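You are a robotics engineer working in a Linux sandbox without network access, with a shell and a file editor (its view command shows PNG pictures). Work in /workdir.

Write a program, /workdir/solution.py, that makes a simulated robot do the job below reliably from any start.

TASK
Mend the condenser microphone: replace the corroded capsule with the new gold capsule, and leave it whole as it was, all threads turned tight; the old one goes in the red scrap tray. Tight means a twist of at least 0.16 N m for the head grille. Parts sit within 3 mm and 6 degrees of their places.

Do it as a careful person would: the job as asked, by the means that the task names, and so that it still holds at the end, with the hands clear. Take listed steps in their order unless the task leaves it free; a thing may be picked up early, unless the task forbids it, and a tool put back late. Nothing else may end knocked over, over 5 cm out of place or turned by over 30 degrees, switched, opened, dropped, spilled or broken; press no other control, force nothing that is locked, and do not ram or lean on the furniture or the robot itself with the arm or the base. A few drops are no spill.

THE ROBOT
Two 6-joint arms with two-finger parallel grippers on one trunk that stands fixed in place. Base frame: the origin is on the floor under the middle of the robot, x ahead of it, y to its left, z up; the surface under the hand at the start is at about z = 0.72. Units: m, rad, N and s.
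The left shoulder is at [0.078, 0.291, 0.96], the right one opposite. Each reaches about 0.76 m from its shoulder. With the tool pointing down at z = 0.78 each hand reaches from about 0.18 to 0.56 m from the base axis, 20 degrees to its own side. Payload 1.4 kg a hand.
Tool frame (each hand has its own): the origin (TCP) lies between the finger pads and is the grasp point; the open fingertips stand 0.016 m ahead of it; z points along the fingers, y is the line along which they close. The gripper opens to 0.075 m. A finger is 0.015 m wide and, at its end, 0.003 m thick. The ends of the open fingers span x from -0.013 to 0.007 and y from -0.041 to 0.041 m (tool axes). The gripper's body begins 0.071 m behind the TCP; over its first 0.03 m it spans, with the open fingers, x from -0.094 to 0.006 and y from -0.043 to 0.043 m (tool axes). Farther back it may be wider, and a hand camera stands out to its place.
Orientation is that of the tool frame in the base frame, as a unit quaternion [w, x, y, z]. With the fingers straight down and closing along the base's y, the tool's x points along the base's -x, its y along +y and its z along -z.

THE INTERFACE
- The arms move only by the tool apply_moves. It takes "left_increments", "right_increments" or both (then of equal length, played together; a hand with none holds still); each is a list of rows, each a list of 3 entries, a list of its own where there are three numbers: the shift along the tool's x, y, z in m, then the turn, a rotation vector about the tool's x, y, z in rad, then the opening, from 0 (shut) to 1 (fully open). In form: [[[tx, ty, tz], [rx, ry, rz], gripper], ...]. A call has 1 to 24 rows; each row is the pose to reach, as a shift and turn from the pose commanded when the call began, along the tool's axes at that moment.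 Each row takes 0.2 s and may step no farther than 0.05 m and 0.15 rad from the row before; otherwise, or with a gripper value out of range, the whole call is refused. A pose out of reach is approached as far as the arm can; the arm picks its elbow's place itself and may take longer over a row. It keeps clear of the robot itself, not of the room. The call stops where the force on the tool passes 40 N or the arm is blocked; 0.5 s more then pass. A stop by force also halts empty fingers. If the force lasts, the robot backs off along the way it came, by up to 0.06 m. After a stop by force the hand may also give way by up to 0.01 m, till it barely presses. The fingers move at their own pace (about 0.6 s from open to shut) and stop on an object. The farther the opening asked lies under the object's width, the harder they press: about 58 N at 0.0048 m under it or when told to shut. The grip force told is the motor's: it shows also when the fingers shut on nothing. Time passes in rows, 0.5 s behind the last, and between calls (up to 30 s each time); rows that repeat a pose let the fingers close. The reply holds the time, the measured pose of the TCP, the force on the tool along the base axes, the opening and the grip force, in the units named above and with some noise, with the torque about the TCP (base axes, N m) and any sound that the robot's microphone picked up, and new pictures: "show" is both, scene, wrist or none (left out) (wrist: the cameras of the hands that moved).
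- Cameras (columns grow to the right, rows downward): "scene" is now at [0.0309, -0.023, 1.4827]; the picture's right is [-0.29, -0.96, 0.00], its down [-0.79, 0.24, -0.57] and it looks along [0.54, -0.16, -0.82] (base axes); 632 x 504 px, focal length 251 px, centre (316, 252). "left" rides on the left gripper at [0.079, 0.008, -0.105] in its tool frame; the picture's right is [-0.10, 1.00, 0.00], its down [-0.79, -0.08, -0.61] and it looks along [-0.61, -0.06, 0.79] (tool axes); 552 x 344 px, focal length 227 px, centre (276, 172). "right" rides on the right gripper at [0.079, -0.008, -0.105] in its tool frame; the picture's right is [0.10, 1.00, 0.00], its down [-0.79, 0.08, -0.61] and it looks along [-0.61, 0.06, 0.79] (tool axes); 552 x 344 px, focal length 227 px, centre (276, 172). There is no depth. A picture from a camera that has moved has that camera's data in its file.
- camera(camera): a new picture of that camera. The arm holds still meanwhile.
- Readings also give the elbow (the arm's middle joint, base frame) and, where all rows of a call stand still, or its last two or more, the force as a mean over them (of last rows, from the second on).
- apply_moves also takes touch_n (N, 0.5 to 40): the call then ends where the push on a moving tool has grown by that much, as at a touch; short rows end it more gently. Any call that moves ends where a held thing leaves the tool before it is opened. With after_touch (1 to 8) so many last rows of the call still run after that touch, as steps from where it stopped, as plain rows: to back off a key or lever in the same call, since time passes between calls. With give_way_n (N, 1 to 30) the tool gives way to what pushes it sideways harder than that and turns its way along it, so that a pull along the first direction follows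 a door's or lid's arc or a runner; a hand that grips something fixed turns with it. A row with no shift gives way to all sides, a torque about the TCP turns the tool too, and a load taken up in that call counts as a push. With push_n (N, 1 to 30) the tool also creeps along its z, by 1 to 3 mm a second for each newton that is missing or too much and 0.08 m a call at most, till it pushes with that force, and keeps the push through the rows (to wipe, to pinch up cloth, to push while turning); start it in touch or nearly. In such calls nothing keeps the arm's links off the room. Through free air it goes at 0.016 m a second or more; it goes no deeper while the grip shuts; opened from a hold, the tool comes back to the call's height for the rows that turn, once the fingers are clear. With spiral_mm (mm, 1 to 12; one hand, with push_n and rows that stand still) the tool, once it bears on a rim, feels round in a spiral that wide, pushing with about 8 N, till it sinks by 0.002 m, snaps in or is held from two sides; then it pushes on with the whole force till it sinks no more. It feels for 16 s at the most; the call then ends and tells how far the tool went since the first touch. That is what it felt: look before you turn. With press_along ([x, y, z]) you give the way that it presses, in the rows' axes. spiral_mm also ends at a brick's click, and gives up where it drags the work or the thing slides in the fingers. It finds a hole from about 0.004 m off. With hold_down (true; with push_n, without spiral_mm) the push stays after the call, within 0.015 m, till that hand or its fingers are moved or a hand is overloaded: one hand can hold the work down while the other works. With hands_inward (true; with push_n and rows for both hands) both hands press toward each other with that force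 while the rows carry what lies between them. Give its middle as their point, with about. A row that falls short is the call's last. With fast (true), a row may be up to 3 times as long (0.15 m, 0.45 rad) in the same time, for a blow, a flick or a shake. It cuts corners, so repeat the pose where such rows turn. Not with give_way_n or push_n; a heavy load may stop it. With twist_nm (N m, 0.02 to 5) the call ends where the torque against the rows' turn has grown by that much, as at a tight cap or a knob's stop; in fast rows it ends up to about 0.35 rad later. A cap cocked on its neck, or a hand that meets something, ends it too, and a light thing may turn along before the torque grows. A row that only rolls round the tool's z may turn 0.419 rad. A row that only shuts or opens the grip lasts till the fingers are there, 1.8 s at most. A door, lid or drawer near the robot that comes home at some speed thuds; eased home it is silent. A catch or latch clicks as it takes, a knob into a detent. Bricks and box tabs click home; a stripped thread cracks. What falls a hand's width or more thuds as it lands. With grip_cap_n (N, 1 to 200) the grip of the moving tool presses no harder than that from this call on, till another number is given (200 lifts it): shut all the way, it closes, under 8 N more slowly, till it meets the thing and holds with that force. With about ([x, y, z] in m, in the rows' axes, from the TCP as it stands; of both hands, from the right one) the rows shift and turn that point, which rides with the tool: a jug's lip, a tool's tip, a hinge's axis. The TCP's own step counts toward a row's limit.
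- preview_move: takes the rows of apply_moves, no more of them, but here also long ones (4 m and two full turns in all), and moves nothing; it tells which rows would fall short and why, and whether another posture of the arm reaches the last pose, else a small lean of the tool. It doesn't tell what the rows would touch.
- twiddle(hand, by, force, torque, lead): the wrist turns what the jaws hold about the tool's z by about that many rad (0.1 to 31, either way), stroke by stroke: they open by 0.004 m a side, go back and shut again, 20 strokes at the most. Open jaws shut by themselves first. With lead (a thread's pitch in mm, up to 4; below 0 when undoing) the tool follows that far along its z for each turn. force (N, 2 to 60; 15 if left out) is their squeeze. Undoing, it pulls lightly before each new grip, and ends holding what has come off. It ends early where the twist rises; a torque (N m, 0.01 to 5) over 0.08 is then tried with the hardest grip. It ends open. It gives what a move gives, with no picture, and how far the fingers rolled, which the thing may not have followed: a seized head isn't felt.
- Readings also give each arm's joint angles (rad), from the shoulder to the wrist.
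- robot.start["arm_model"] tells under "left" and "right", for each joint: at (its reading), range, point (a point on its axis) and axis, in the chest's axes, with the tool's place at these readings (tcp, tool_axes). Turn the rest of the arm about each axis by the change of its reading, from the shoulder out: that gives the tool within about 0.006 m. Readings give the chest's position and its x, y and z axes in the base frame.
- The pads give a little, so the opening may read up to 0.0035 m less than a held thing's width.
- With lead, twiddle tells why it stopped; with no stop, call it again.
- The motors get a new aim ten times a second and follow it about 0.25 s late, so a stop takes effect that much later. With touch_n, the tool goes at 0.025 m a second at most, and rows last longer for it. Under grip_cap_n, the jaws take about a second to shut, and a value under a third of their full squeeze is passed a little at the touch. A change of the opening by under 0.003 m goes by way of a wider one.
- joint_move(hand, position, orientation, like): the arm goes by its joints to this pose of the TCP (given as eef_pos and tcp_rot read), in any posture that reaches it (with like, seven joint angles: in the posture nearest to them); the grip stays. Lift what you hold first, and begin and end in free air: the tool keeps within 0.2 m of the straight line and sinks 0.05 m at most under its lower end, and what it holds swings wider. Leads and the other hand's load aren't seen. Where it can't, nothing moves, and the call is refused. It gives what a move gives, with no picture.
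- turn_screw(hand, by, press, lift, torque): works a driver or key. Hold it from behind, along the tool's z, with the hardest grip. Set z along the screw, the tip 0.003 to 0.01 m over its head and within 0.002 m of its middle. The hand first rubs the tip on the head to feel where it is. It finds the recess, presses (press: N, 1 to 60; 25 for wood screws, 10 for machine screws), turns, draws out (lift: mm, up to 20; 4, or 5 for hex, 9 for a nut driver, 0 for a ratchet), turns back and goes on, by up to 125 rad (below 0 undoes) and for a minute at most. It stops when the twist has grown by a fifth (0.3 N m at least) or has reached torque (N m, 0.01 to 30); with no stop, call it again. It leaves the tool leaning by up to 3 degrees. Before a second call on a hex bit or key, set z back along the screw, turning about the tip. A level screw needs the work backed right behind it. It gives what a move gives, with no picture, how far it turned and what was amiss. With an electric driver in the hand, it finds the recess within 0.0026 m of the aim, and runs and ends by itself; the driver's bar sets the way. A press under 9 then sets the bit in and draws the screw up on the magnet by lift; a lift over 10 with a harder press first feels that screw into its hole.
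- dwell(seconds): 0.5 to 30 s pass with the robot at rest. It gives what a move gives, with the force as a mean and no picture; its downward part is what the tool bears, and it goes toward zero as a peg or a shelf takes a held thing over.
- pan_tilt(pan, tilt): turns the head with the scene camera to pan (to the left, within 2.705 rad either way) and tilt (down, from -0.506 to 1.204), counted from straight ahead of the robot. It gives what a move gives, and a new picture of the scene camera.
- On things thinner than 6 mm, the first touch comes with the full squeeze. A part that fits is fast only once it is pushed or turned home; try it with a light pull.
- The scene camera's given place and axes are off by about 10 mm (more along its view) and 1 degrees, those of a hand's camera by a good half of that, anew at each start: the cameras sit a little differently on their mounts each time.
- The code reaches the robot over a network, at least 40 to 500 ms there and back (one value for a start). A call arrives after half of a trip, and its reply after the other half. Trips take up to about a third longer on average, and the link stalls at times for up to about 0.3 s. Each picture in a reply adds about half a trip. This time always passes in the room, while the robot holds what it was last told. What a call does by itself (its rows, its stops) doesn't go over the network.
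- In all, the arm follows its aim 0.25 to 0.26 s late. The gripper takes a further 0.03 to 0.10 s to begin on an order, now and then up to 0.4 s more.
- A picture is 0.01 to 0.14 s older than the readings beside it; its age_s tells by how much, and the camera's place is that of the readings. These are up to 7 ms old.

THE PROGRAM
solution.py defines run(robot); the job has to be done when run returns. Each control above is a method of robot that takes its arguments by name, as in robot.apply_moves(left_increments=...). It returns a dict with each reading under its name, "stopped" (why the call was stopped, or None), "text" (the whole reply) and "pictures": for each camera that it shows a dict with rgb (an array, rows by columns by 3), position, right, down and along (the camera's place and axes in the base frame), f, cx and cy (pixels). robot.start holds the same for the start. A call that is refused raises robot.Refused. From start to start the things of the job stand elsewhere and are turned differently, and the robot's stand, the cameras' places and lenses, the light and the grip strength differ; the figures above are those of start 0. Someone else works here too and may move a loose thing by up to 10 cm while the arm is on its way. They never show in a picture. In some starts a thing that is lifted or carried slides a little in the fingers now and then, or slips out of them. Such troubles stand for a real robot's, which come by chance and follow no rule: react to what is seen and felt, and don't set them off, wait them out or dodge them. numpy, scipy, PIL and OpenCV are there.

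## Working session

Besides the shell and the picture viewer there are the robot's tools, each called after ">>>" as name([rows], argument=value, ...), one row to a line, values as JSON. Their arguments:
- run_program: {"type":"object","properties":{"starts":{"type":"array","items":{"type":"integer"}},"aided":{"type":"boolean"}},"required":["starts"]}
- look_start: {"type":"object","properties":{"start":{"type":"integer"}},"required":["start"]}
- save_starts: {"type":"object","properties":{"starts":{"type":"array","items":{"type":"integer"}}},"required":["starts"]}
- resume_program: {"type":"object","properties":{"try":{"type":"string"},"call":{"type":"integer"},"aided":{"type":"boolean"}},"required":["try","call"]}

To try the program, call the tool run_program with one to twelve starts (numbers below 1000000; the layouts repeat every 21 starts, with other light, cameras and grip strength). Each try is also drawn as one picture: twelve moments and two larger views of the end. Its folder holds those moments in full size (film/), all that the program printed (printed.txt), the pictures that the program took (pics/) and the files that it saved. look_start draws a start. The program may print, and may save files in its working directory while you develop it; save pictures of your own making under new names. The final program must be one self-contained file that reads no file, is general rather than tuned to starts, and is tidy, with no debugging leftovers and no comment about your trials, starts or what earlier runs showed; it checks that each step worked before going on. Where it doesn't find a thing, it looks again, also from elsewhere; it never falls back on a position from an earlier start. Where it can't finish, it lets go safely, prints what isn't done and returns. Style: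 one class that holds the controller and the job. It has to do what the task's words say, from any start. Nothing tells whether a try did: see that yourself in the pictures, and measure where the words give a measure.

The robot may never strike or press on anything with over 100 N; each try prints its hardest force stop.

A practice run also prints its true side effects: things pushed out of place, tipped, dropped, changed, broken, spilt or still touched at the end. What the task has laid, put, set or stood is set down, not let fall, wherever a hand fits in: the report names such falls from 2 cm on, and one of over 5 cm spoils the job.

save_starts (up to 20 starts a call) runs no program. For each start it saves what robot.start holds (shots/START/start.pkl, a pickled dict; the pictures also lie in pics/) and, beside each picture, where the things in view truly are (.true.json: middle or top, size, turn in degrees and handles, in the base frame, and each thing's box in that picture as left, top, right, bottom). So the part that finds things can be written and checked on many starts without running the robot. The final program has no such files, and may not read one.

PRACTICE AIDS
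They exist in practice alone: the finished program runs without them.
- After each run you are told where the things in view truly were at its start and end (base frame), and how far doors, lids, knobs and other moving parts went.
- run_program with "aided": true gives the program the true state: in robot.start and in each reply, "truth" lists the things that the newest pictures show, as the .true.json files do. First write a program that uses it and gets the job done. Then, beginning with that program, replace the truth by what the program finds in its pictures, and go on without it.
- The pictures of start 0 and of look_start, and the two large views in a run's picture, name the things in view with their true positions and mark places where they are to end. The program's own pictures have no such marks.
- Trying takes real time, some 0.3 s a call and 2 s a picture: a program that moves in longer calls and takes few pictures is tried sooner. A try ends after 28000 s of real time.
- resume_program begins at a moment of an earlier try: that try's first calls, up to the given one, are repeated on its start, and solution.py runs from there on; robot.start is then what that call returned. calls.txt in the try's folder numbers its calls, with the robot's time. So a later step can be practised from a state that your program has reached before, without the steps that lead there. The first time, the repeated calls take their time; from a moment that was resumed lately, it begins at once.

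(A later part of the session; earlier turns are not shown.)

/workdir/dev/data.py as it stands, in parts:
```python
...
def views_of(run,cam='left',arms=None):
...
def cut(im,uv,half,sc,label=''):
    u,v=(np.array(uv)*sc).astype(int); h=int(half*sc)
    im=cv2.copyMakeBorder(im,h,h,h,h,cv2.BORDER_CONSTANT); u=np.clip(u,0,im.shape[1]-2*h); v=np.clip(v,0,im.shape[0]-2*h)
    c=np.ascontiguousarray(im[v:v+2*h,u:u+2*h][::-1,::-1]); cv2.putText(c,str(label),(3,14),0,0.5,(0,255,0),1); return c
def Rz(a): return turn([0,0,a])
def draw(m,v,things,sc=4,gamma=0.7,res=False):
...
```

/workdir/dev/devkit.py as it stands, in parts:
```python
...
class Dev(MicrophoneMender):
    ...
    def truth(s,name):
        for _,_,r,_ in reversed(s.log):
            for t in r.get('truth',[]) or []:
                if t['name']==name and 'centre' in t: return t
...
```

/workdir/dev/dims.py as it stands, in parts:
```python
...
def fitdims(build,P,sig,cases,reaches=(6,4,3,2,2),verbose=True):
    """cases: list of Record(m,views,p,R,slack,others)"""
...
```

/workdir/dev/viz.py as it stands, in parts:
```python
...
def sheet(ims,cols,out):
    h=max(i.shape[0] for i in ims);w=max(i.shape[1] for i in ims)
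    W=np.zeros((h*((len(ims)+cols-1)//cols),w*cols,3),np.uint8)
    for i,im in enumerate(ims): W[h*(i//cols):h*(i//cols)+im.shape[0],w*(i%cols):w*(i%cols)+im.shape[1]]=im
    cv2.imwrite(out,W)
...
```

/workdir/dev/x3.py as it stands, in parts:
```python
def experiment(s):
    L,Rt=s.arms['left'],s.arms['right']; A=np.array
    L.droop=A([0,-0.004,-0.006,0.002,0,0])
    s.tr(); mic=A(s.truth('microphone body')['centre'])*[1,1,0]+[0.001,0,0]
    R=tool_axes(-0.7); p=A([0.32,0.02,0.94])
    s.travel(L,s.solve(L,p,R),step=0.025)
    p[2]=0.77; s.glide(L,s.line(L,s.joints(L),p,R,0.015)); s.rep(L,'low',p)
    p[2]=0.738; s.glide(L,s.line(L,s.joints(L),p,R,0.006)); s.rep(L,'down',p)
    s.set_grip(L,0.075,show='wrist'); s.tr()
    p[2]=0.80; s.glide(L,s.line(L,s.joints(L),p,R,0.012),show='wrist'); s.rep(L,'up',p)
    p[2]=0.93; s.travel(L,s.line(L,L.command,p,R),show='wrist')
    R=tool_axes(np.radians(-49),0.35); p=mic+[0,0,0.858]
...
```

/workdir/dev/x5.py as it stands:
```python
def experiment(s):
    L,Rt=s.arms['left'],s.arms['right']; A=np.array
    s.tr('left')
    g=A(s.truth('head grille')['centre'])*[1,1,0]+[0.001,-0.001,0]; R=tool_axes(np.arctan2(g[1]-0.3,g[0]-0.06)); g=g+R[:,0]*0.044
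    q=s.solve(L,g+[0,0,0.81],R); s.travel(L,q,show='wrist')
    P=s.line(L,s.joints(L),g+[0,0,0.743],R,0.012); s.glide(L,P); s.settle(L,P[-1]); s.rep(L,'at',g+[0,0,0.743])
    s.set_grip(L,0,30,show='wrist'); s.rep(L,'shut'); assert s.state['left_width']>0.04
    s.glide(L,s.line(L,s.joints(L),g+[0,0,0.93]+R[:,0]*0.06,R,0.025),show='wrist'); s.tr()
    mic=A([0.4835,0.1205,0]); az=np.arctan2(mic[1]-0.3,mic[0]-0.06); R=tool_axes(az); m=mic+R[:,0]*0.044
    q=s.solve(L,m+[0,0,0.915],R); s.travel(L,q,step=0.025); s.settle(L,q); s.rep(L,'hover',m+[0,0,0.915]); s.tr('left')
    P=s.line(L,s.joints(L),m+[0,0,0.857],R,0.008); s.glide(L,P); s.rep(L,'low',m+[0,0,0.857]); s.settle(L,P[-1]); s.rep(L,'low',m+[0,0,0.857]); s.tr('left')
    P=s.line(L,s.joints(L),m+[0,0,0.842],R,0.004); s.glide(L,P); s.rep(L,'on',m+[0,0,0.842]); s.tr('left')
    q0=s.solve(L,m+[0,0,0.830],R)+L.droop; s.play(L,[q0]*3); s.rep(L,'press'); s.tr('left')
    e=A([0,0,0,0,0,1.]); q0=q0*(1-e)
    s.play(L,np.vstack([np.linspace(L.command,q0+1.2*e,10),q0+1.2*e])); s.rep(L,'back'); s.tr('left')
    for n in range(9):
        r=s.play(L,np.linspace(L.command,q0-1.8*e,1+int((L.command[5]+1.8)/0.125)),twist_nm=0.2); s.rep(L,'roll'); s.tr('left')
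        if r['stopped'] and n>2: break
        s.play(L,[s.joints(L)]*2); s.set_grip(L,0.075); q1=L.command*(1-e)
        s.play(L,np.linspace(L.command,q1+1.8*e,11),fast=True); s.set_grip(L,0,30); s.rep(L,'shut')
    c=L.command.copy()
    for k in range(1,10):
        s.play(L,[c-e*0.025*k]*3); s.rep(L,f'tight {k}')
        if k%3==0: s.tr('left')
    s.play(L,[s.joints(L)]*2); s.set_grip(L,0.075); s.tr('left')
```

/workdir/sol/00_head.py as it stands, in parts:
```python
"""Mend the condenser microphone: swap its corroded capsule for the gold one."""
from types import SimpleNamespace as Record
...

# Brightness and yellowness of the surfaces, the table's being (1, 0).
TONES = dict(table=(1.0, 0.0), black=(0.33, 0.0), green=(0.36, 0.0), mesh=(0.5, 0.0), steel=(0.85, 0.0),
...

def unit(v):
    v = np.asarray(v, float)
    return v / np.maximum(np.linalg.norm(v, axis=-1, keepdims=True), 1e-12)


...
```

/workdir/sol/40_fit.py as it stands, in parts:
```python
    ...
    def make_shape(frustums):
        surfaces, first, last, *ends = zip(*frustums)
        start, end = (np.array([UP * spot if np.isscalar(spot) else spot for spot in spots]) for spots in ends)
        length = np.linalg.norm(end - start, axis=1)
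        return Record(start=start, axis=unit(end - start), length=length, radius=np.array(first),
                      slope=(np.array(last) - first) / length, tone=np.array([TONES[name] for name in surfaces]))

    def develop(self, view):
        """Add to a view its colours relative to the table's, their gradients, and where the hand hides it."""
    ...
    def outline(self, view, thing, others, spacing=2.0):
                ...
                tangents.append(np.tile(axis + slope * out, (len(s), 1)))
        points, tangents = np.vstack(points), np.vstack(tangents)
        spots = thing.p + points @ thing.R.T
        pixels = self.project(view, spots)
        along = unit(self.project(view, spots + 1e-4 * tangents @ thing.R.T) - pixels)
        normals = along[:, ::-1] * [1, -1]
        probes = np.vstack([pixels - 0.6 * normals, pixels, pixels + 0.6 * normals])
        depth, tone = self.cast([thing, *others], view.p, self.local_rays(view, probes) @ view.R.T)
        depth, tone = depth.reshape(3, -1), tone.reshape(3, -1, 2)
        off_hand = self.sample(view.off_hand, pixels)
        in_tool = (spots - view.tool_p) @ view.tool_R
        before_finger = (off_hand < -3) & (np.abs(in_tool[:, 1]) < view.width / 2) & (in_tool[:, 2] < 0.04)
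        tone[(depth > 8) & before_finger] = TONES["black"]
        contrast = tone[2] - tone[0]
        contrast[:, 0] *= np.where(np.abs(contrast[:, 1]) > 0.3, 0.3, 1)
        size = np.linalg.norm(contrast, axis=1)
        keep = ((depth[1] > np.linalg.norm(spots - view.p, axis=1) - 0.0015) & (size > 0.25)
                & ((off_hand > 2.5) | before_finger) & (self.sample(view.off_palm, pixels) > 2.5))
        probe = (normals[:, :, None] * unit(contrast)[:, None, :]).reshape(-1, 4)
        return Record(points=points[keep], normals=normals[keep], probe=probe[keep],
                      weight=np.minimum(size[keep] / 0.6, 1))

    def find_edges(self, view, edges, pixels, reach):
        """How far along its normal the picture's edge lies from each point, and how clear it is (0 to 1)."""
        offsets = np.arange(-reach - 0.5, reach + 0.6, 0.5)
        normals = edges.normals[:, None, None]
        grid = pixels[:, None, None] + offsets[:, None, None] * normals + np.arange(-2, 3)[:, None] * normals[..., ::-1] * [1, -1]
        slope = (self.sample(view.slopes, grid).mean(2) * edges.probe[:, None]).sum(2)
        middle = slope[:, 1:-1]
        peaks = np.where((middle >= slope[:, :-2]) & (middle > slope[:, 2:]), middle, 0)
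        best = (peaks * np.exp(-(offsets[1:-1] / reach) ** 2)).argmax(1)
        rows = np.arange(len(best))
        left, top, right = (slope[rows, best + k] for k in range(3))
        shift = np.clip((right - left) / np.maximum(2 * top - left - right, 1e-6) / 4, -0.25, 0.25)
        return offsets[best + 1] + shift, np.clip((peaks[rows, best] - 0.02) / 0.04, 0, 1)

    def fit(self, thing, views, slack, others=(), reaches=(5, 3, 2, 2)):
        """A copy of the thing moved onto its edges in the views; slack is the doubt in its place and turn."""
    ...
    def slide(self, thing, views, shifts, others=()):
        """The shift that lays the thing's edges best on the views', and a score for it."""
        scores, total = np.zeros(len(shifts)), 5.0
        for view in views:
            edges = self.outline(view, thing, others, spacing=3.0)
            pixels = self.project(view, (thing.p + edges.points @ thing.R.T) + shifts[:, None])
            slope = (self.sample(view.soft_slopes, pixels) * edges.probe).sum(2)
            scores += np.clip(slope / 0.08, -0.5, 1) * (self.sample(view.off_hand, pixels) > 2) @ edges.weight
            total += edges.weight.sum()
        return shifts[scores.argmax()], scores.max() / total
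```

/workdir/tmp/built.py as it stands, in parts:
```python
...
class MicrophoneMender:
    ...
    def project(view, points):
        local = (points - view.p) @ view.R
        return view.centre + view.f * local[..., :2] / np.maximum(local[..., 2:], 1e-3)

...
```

View /workdir/tmp/m.png

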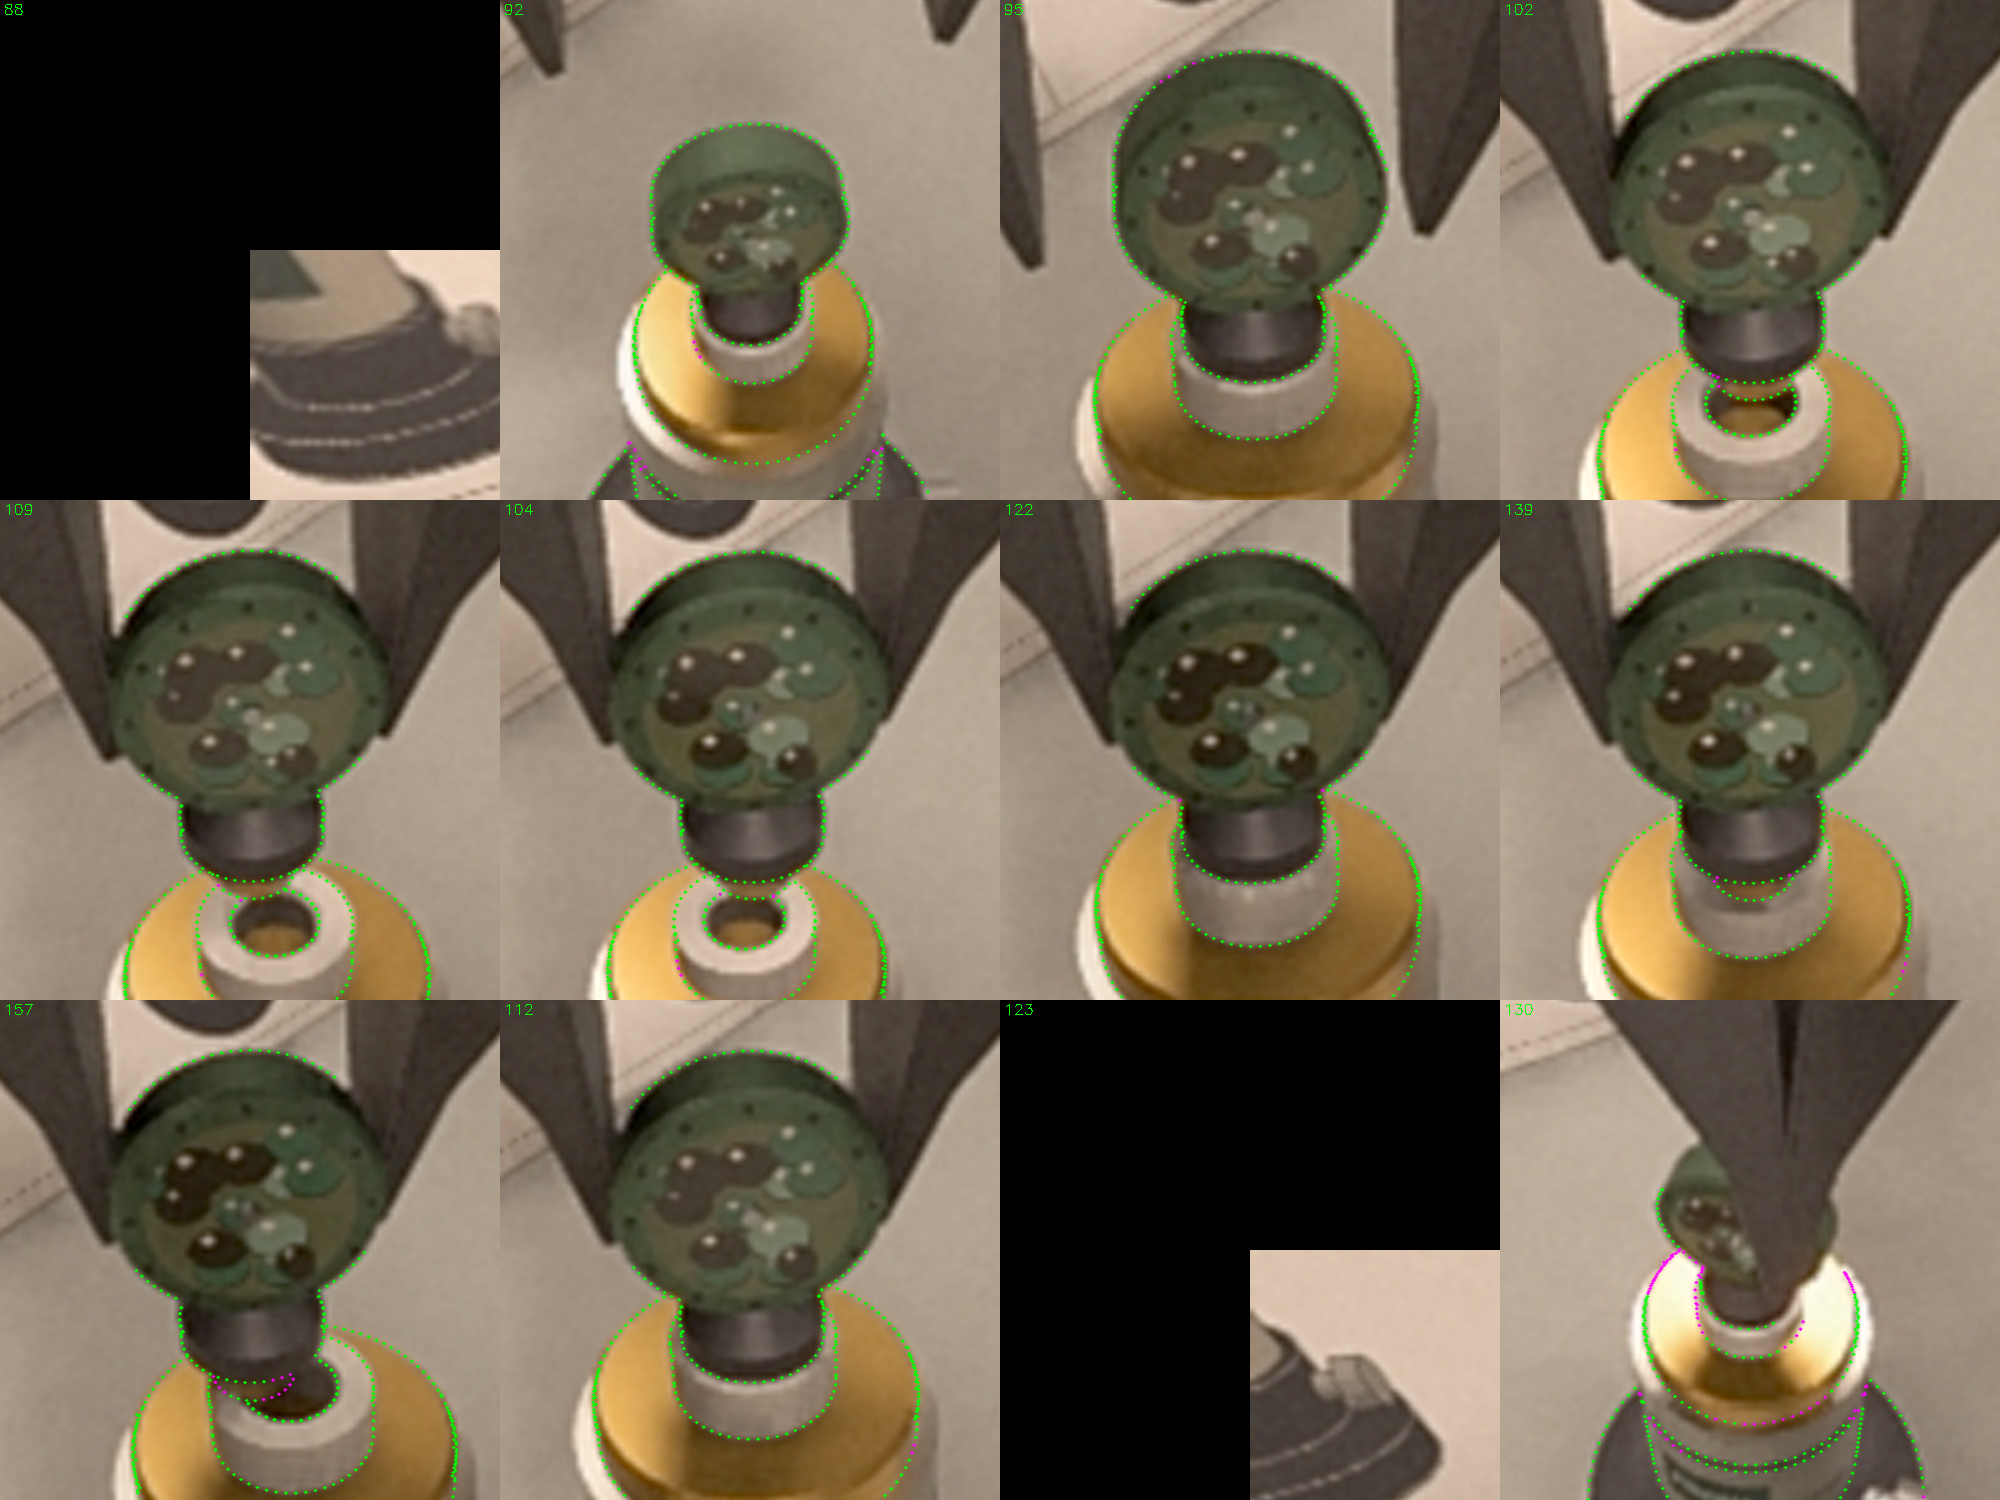

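```bash
cd /workdir; python - <<'E'
import re
s=open('sol/00_head.py').read()
a=s.index('# Brightness and yellowness'); b=s.index('def unit(v)')
s=s[:a]+'''# Brightness, yellowness and glitter of the surfaces, the table's being (1, 0, 0).
TONES = dict(table=(1.0, 0, 0), black=(0.33, 0, 0), green=(0.36, 0, 0), mesh=(0.4, 0, 0), steel=(0.85, 0, 0),
             band=(0.7, 0, 0), dome=(0.9, 0, 1), white=(1.05, 0, 0), gold=(0.75, 0.7, 0), hole=(0.45, 0.1, 0))
# Things are made of frustums: surface, radius at each end, and the ends (a number is a height on the axis).
BODY = [("black", 0.0458, 0.0458, 0.0023, 0.0138), ("black", 0.0302, 0.0302, 0.0138, 0.0407),
        ("steel", 0.026, 0.026, 0.0407, 0.098), ("black", 0.0262, 0.0262, 0.0824, 0.086),
        ("gold", 0.0227, 0.0227, 0.098, 0.1037), ("gold", 0.0227, 0.0222, 0.1037, 0.1049),
        ("white", 0.0113, 0.0113, 0.1049, 0.113), ("hole", 0.0064, 0.0064, 0.113, 0.1131)]
GRILLE = [("band", 0.027, 0.027, -0.0335, -0.0235), ("mesh", 0.0262, 0.0262, -0.0235, 0.0165),
          ("band", 0.027, 0.027, 0.0165, 0.0235), ("dome", 0.027, 0.012, 0.0235, 0.0335)]
STEM = [("gold", 0.0055, 0.0055, -0.0315, -0.0241), ("black", 0.0097, 0.0097, -0.0241, -0.021),
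        ("black", 0.0097, 0.005, -0.021, -0.015)]
DISC = (0.01685, 0.01685, (0, -0.0041, 0), (0, 0.0041, 0))


'''+s[b:]
open('sol/00_head.py','w').write(s)
s=open('sol/40_fit.py').read()
s=s.replace('tone.reshape(3, -1, 2)','tone.reshape(3, -1, 3)')
s=s.replace('''        contrast = tone[2] - tone[0]
''','''        contrast, either_way = (tone[2] - tone[0])[:, :2], tone[2, :, 2] != tone[0, :, 2]
        contrast[either_way] = 0.3, 0
''')
s=s.replace('''probe=probe[keep],
                      weight''','''probe=probe[keep], either_way=either_way[keep],
                      weight''')
s=s.replace('''        middle = slope[:, 1:-1]
''','''        slope = np.where(edges.either_way[:, None], np.abs(slope), slope)
        middle = slope[:, 1:-1]
''')
s=s.replace('''            scores += np.clip''','''            slope = np.where(edges.either_way, np.abs(slope), slope)
            scores += np.clip''')
open('sol/40_fit.py','w').write(s)
E
cat > tmp/o.py <<'E'
import sys,time; sys.path.insert(0,'dev')
from dims import *
def gril(z0,r0,z1,r1,z2,r2,z3,r3,z4,r4): return [("band",r0,r0,z0,z1),("mesh",r1,r1,z1,z2),("band",r2,r2,z2,z3),("dome",r2,r3,z3,z4),("dome",r3,r4,z4,0.0335)]
G=dict(z0=-.0335,r0=.0265,z1=-.0235,r1=.026,z2=.0165,r2=.0265,z3=.025,r3=.021,z4=.030,r4=.008)
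cc=[];ims=[]
for run in ('010','012','013','015','016','018'):
    m,V=views_of(run+'_start2')
    for n,v in V.items():
        t=v.truth.get('head grille')
        if n<3 or t is None or t['tilt']>2 or (run=='016' and n>137) or (run=='015' and n>120) or (run=='013' and n>111)or (run=='018' and n>212): continue
        m.develop(v); oth=[]; off=np.array([-0.0033,-0.0005,-0.003]); sl=0.002
        if 'microphone body' in v.truth:
            mic=m.fit(Record(shape=m.make_shape(BODY),p=np.array([.4805,.122,.7172]),R=np.eye(3)),[v],[.002]*3+[.008]*3,[Record(shape=m.make_shape(GRILLE),p=t['centre']+off,R=np.eye(3))]); oth=[mic]
        p=t['centre']+off; R=np.eye(3)
        if oth and np.linalg.norm(p[:2]-mic.p[:2])<0.01: p=mic.p+mic.R@(np.array(t['centre'])-[*v.truth['microphone body']['centre'][:2],.72]); R=mic.R; sl=0.0005
        if 'corroded capsule' in v.truth and t['centre'][2]>0.88: oth.append(Record(shape=m.make_shape(STEM+[('green',)+DISC]),p=mic.p+mic.R@[0,0,.1378],R=Rz(np.radians(-139))))
        cc.append(Record(m=m,views=[v],p=p,R=R,slack=[sl]*3+[.006]*3,others=oth,n=n,run=run))
G=fitdims(gril,G,dict(),cc)
print(len(cc))
for c in cc: print(c.run,c.n,((c.p-c.p0)*1000).round(1),end=' | ')
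for c in cc[::max(1,len(cc)//16)][:20]:
    v=c.views[0]; t=Record(shape=m.make_shape(gril(**G)),p=c.p,R=c.R); h=int(0.055*v.f/np.linalg.norm(v.p-t.p))
    ims.append(cv2.resize(cut(draw(m,v,[t]+c.others,220/h),m.project(v,t.p),h,220/h,c.n),(440,440)))
viz.sheet(ims,5,'tmp/m.png')
E
python tmp/o.py
```

```text
median miss 0.362 z0=-32.99(0.19) r0=26.49(0.04) z1=-19.51(0.13) r1=26.55(0.03) z2=19.68(0.19) r2=27.24(0.05) z3=24.68(0.13) r3=23.22(0.28) z4=31.68(0.28) r4=8.00(3.00)
56
010 3 [0.3 0.2 0.1] | 010 4 [ 0.   0.  -0.1] | 010 5 [ 0.5 -0.4  0.2] | 010 6 [-0.1 -0.1  0.4] | 010 7 [ 0.   0.4 -0.2] | 010 8 [0.4 0.5 0.1] | 010 9 [ 0.1 -0.1 -0.2] | 010 10 [0.  0.4 0. ] | 010 11 [-0.2  0.4  0.1] | 010 12 [0.1 0.2 0.3] | 010 13 [ 0.4  0.2 -0. ] | 010 14 [0.5 0.2 0.4] | 010 15 [0.4 0.3 0.2] | 010 19 [ 0.   0.4 -0.1] | 010 20 [0.  0.3 0. ] | 010 21 [0.5 0.1 0.8] | 010 23 [-0.1  0.2 -0.3] | 010 24 [-0.   0.1 -0.4] | 010 25 [-0.2  0.1 -0.3] | 010 29 [ 0.3  0.2 -0.3] | 010 72 [ 0.2 -0.  -0.3] | 012 72 [ 0.2 -0.1 -0.3] | 012 79 [-0.8  0.  -0.5] | 012 80 [-0.1 -0.   0.1] | 013 88 [-0.3 -2.6 -1.1] | 013 90 [-1.3 -2.  -0.2] | 013 91 [-2.  -1.6 -0.6] | 013 92 [ 0.1 -3.9 -0.8] | 013 93 [-0.7 -3.2 -0.3] | 013 95 [-0.1 -3.2 -0.5] | 013 96 [-0.1 -3.4 -0.8] | 013 102 [-0.2 -3.9 -0.6] | 013 104 [-0.  -2.9 -0.5] | 013 109 [-0.6 -3.7 -0.8] | 013 111 [-0.3 -3.5 -0.9] | 015 112 [-0.2 -3.3 -1.7] | 015 118 [-0.5 -0.8 -0.1] | 016 118 [-0.7 -0.5  0.2] | 016 119 [-0.7 -0.5  0.3] | 016 120 [-1.7 -1.   0.2] | 016 123 [-0.2 -2.7 -1. ] | 016 124 [ 3.3 -2.  -1.2] | 016 130 [ 0.6  0.1 -0.4] | 016 133 [-0.1  0.2  0.1] | 016 135 [-0.6 -0.3 -0.1] | 016 137 [-0.4 -0.5  0.2] | 018 188 [0.2 0.1 0.1] | 018 192 [ 0.2 -0.  -0. ] | 018 194 [ 0.2 -0.2  0.2] | 018 196 [-0.2 -0.1  0.1] | 018 198 [-0.1  0.3  0.1] | 018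 200 [0.2 0.1 0.3] | 018 204 [ 0.3 -0.2  0.3] | 018 206 [-0.1  0.7  0.1] | 018 208 [-0.1  0.3  0.1] | 018 210 [0.1 0.1 0.3] | 
```

View /workdir/tmp/m.png

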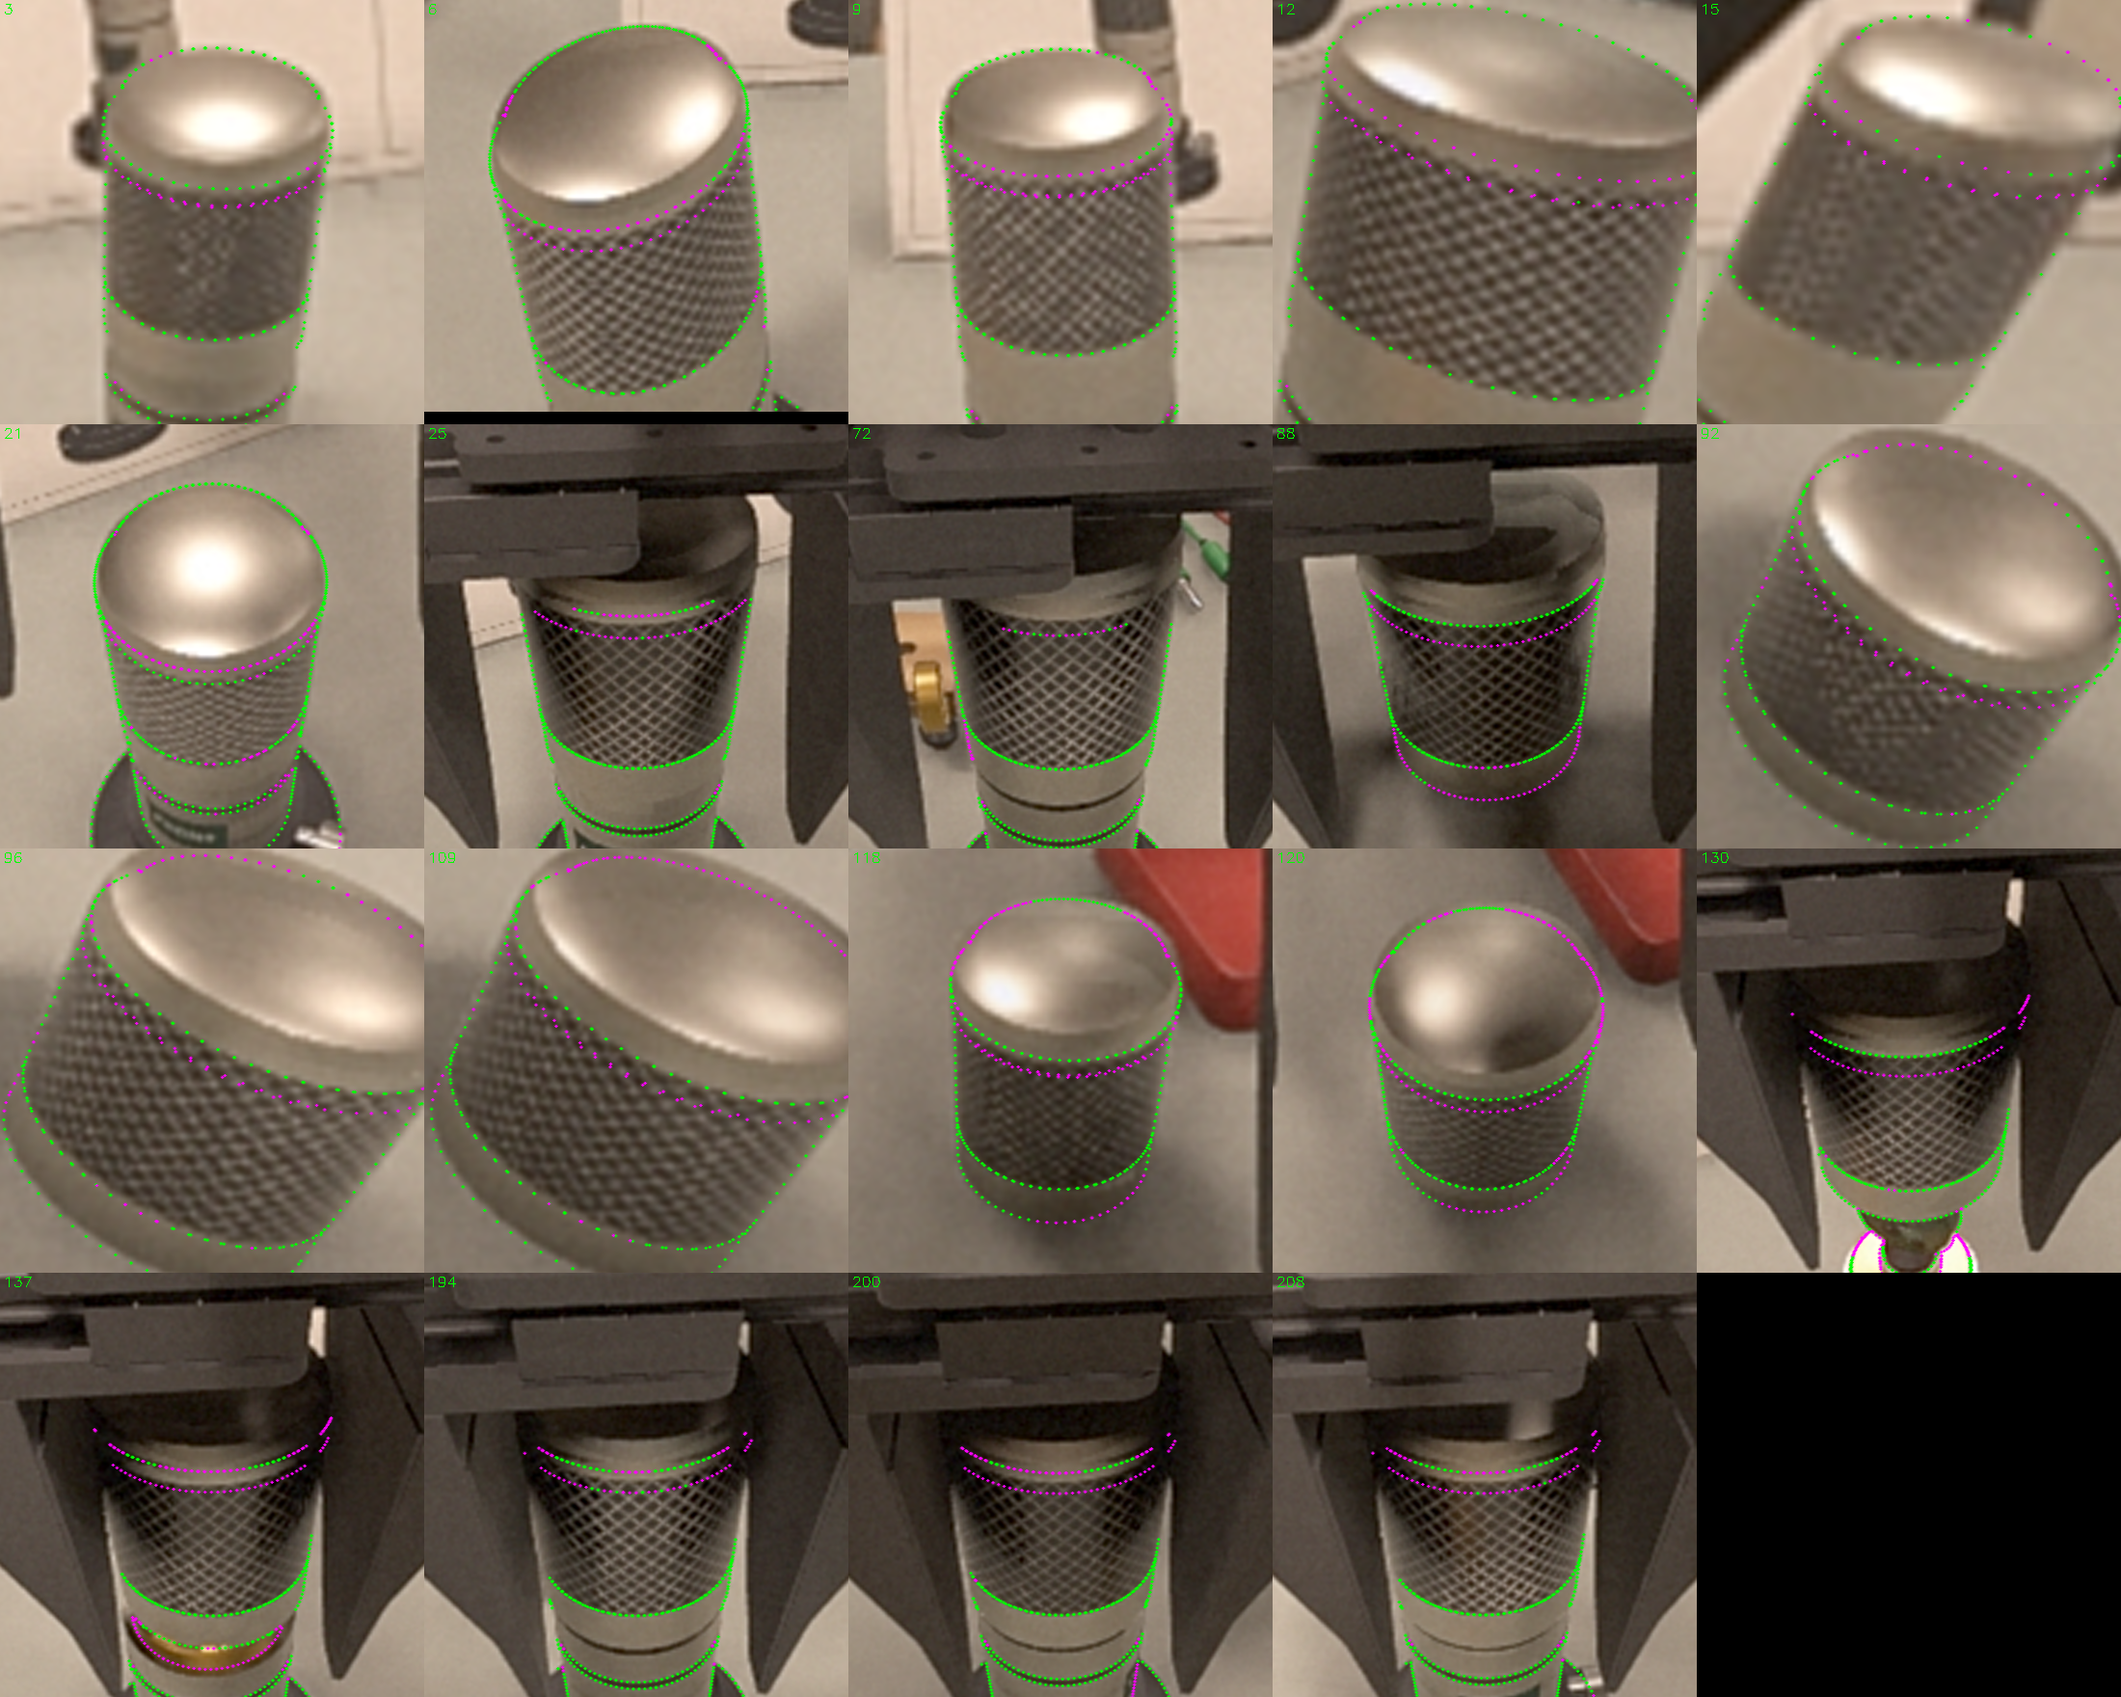

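```bash
cd /workdir; sed -i 's/^def gril.*/def gril(z0,r0,z1,r1,z2,r2,z3): return [("band",r0,r0,z0,z1),("mesh",r1,r1,z1,z2),("band",r2,r2,z2,z3),("dome",r2,r2,z3,z3+0.0001)]/; s/^G=dict(z0.*/G=dict(z0=-.033,r0=.0265,z1=-.0195,r1=.0265,z2=.0245,r2=.027,z3=.0325)/' tmp/o.py; python tmp/o.py | head -1
```

```text
median miss 0.189 z0=-33.28(0.18) r0=26.50(0.04) z1=-19.57(0.12) r1=26.56(0.03) z2=21.50(0.11) r2=25.85(0.03) z3=30.67(0.11)
```

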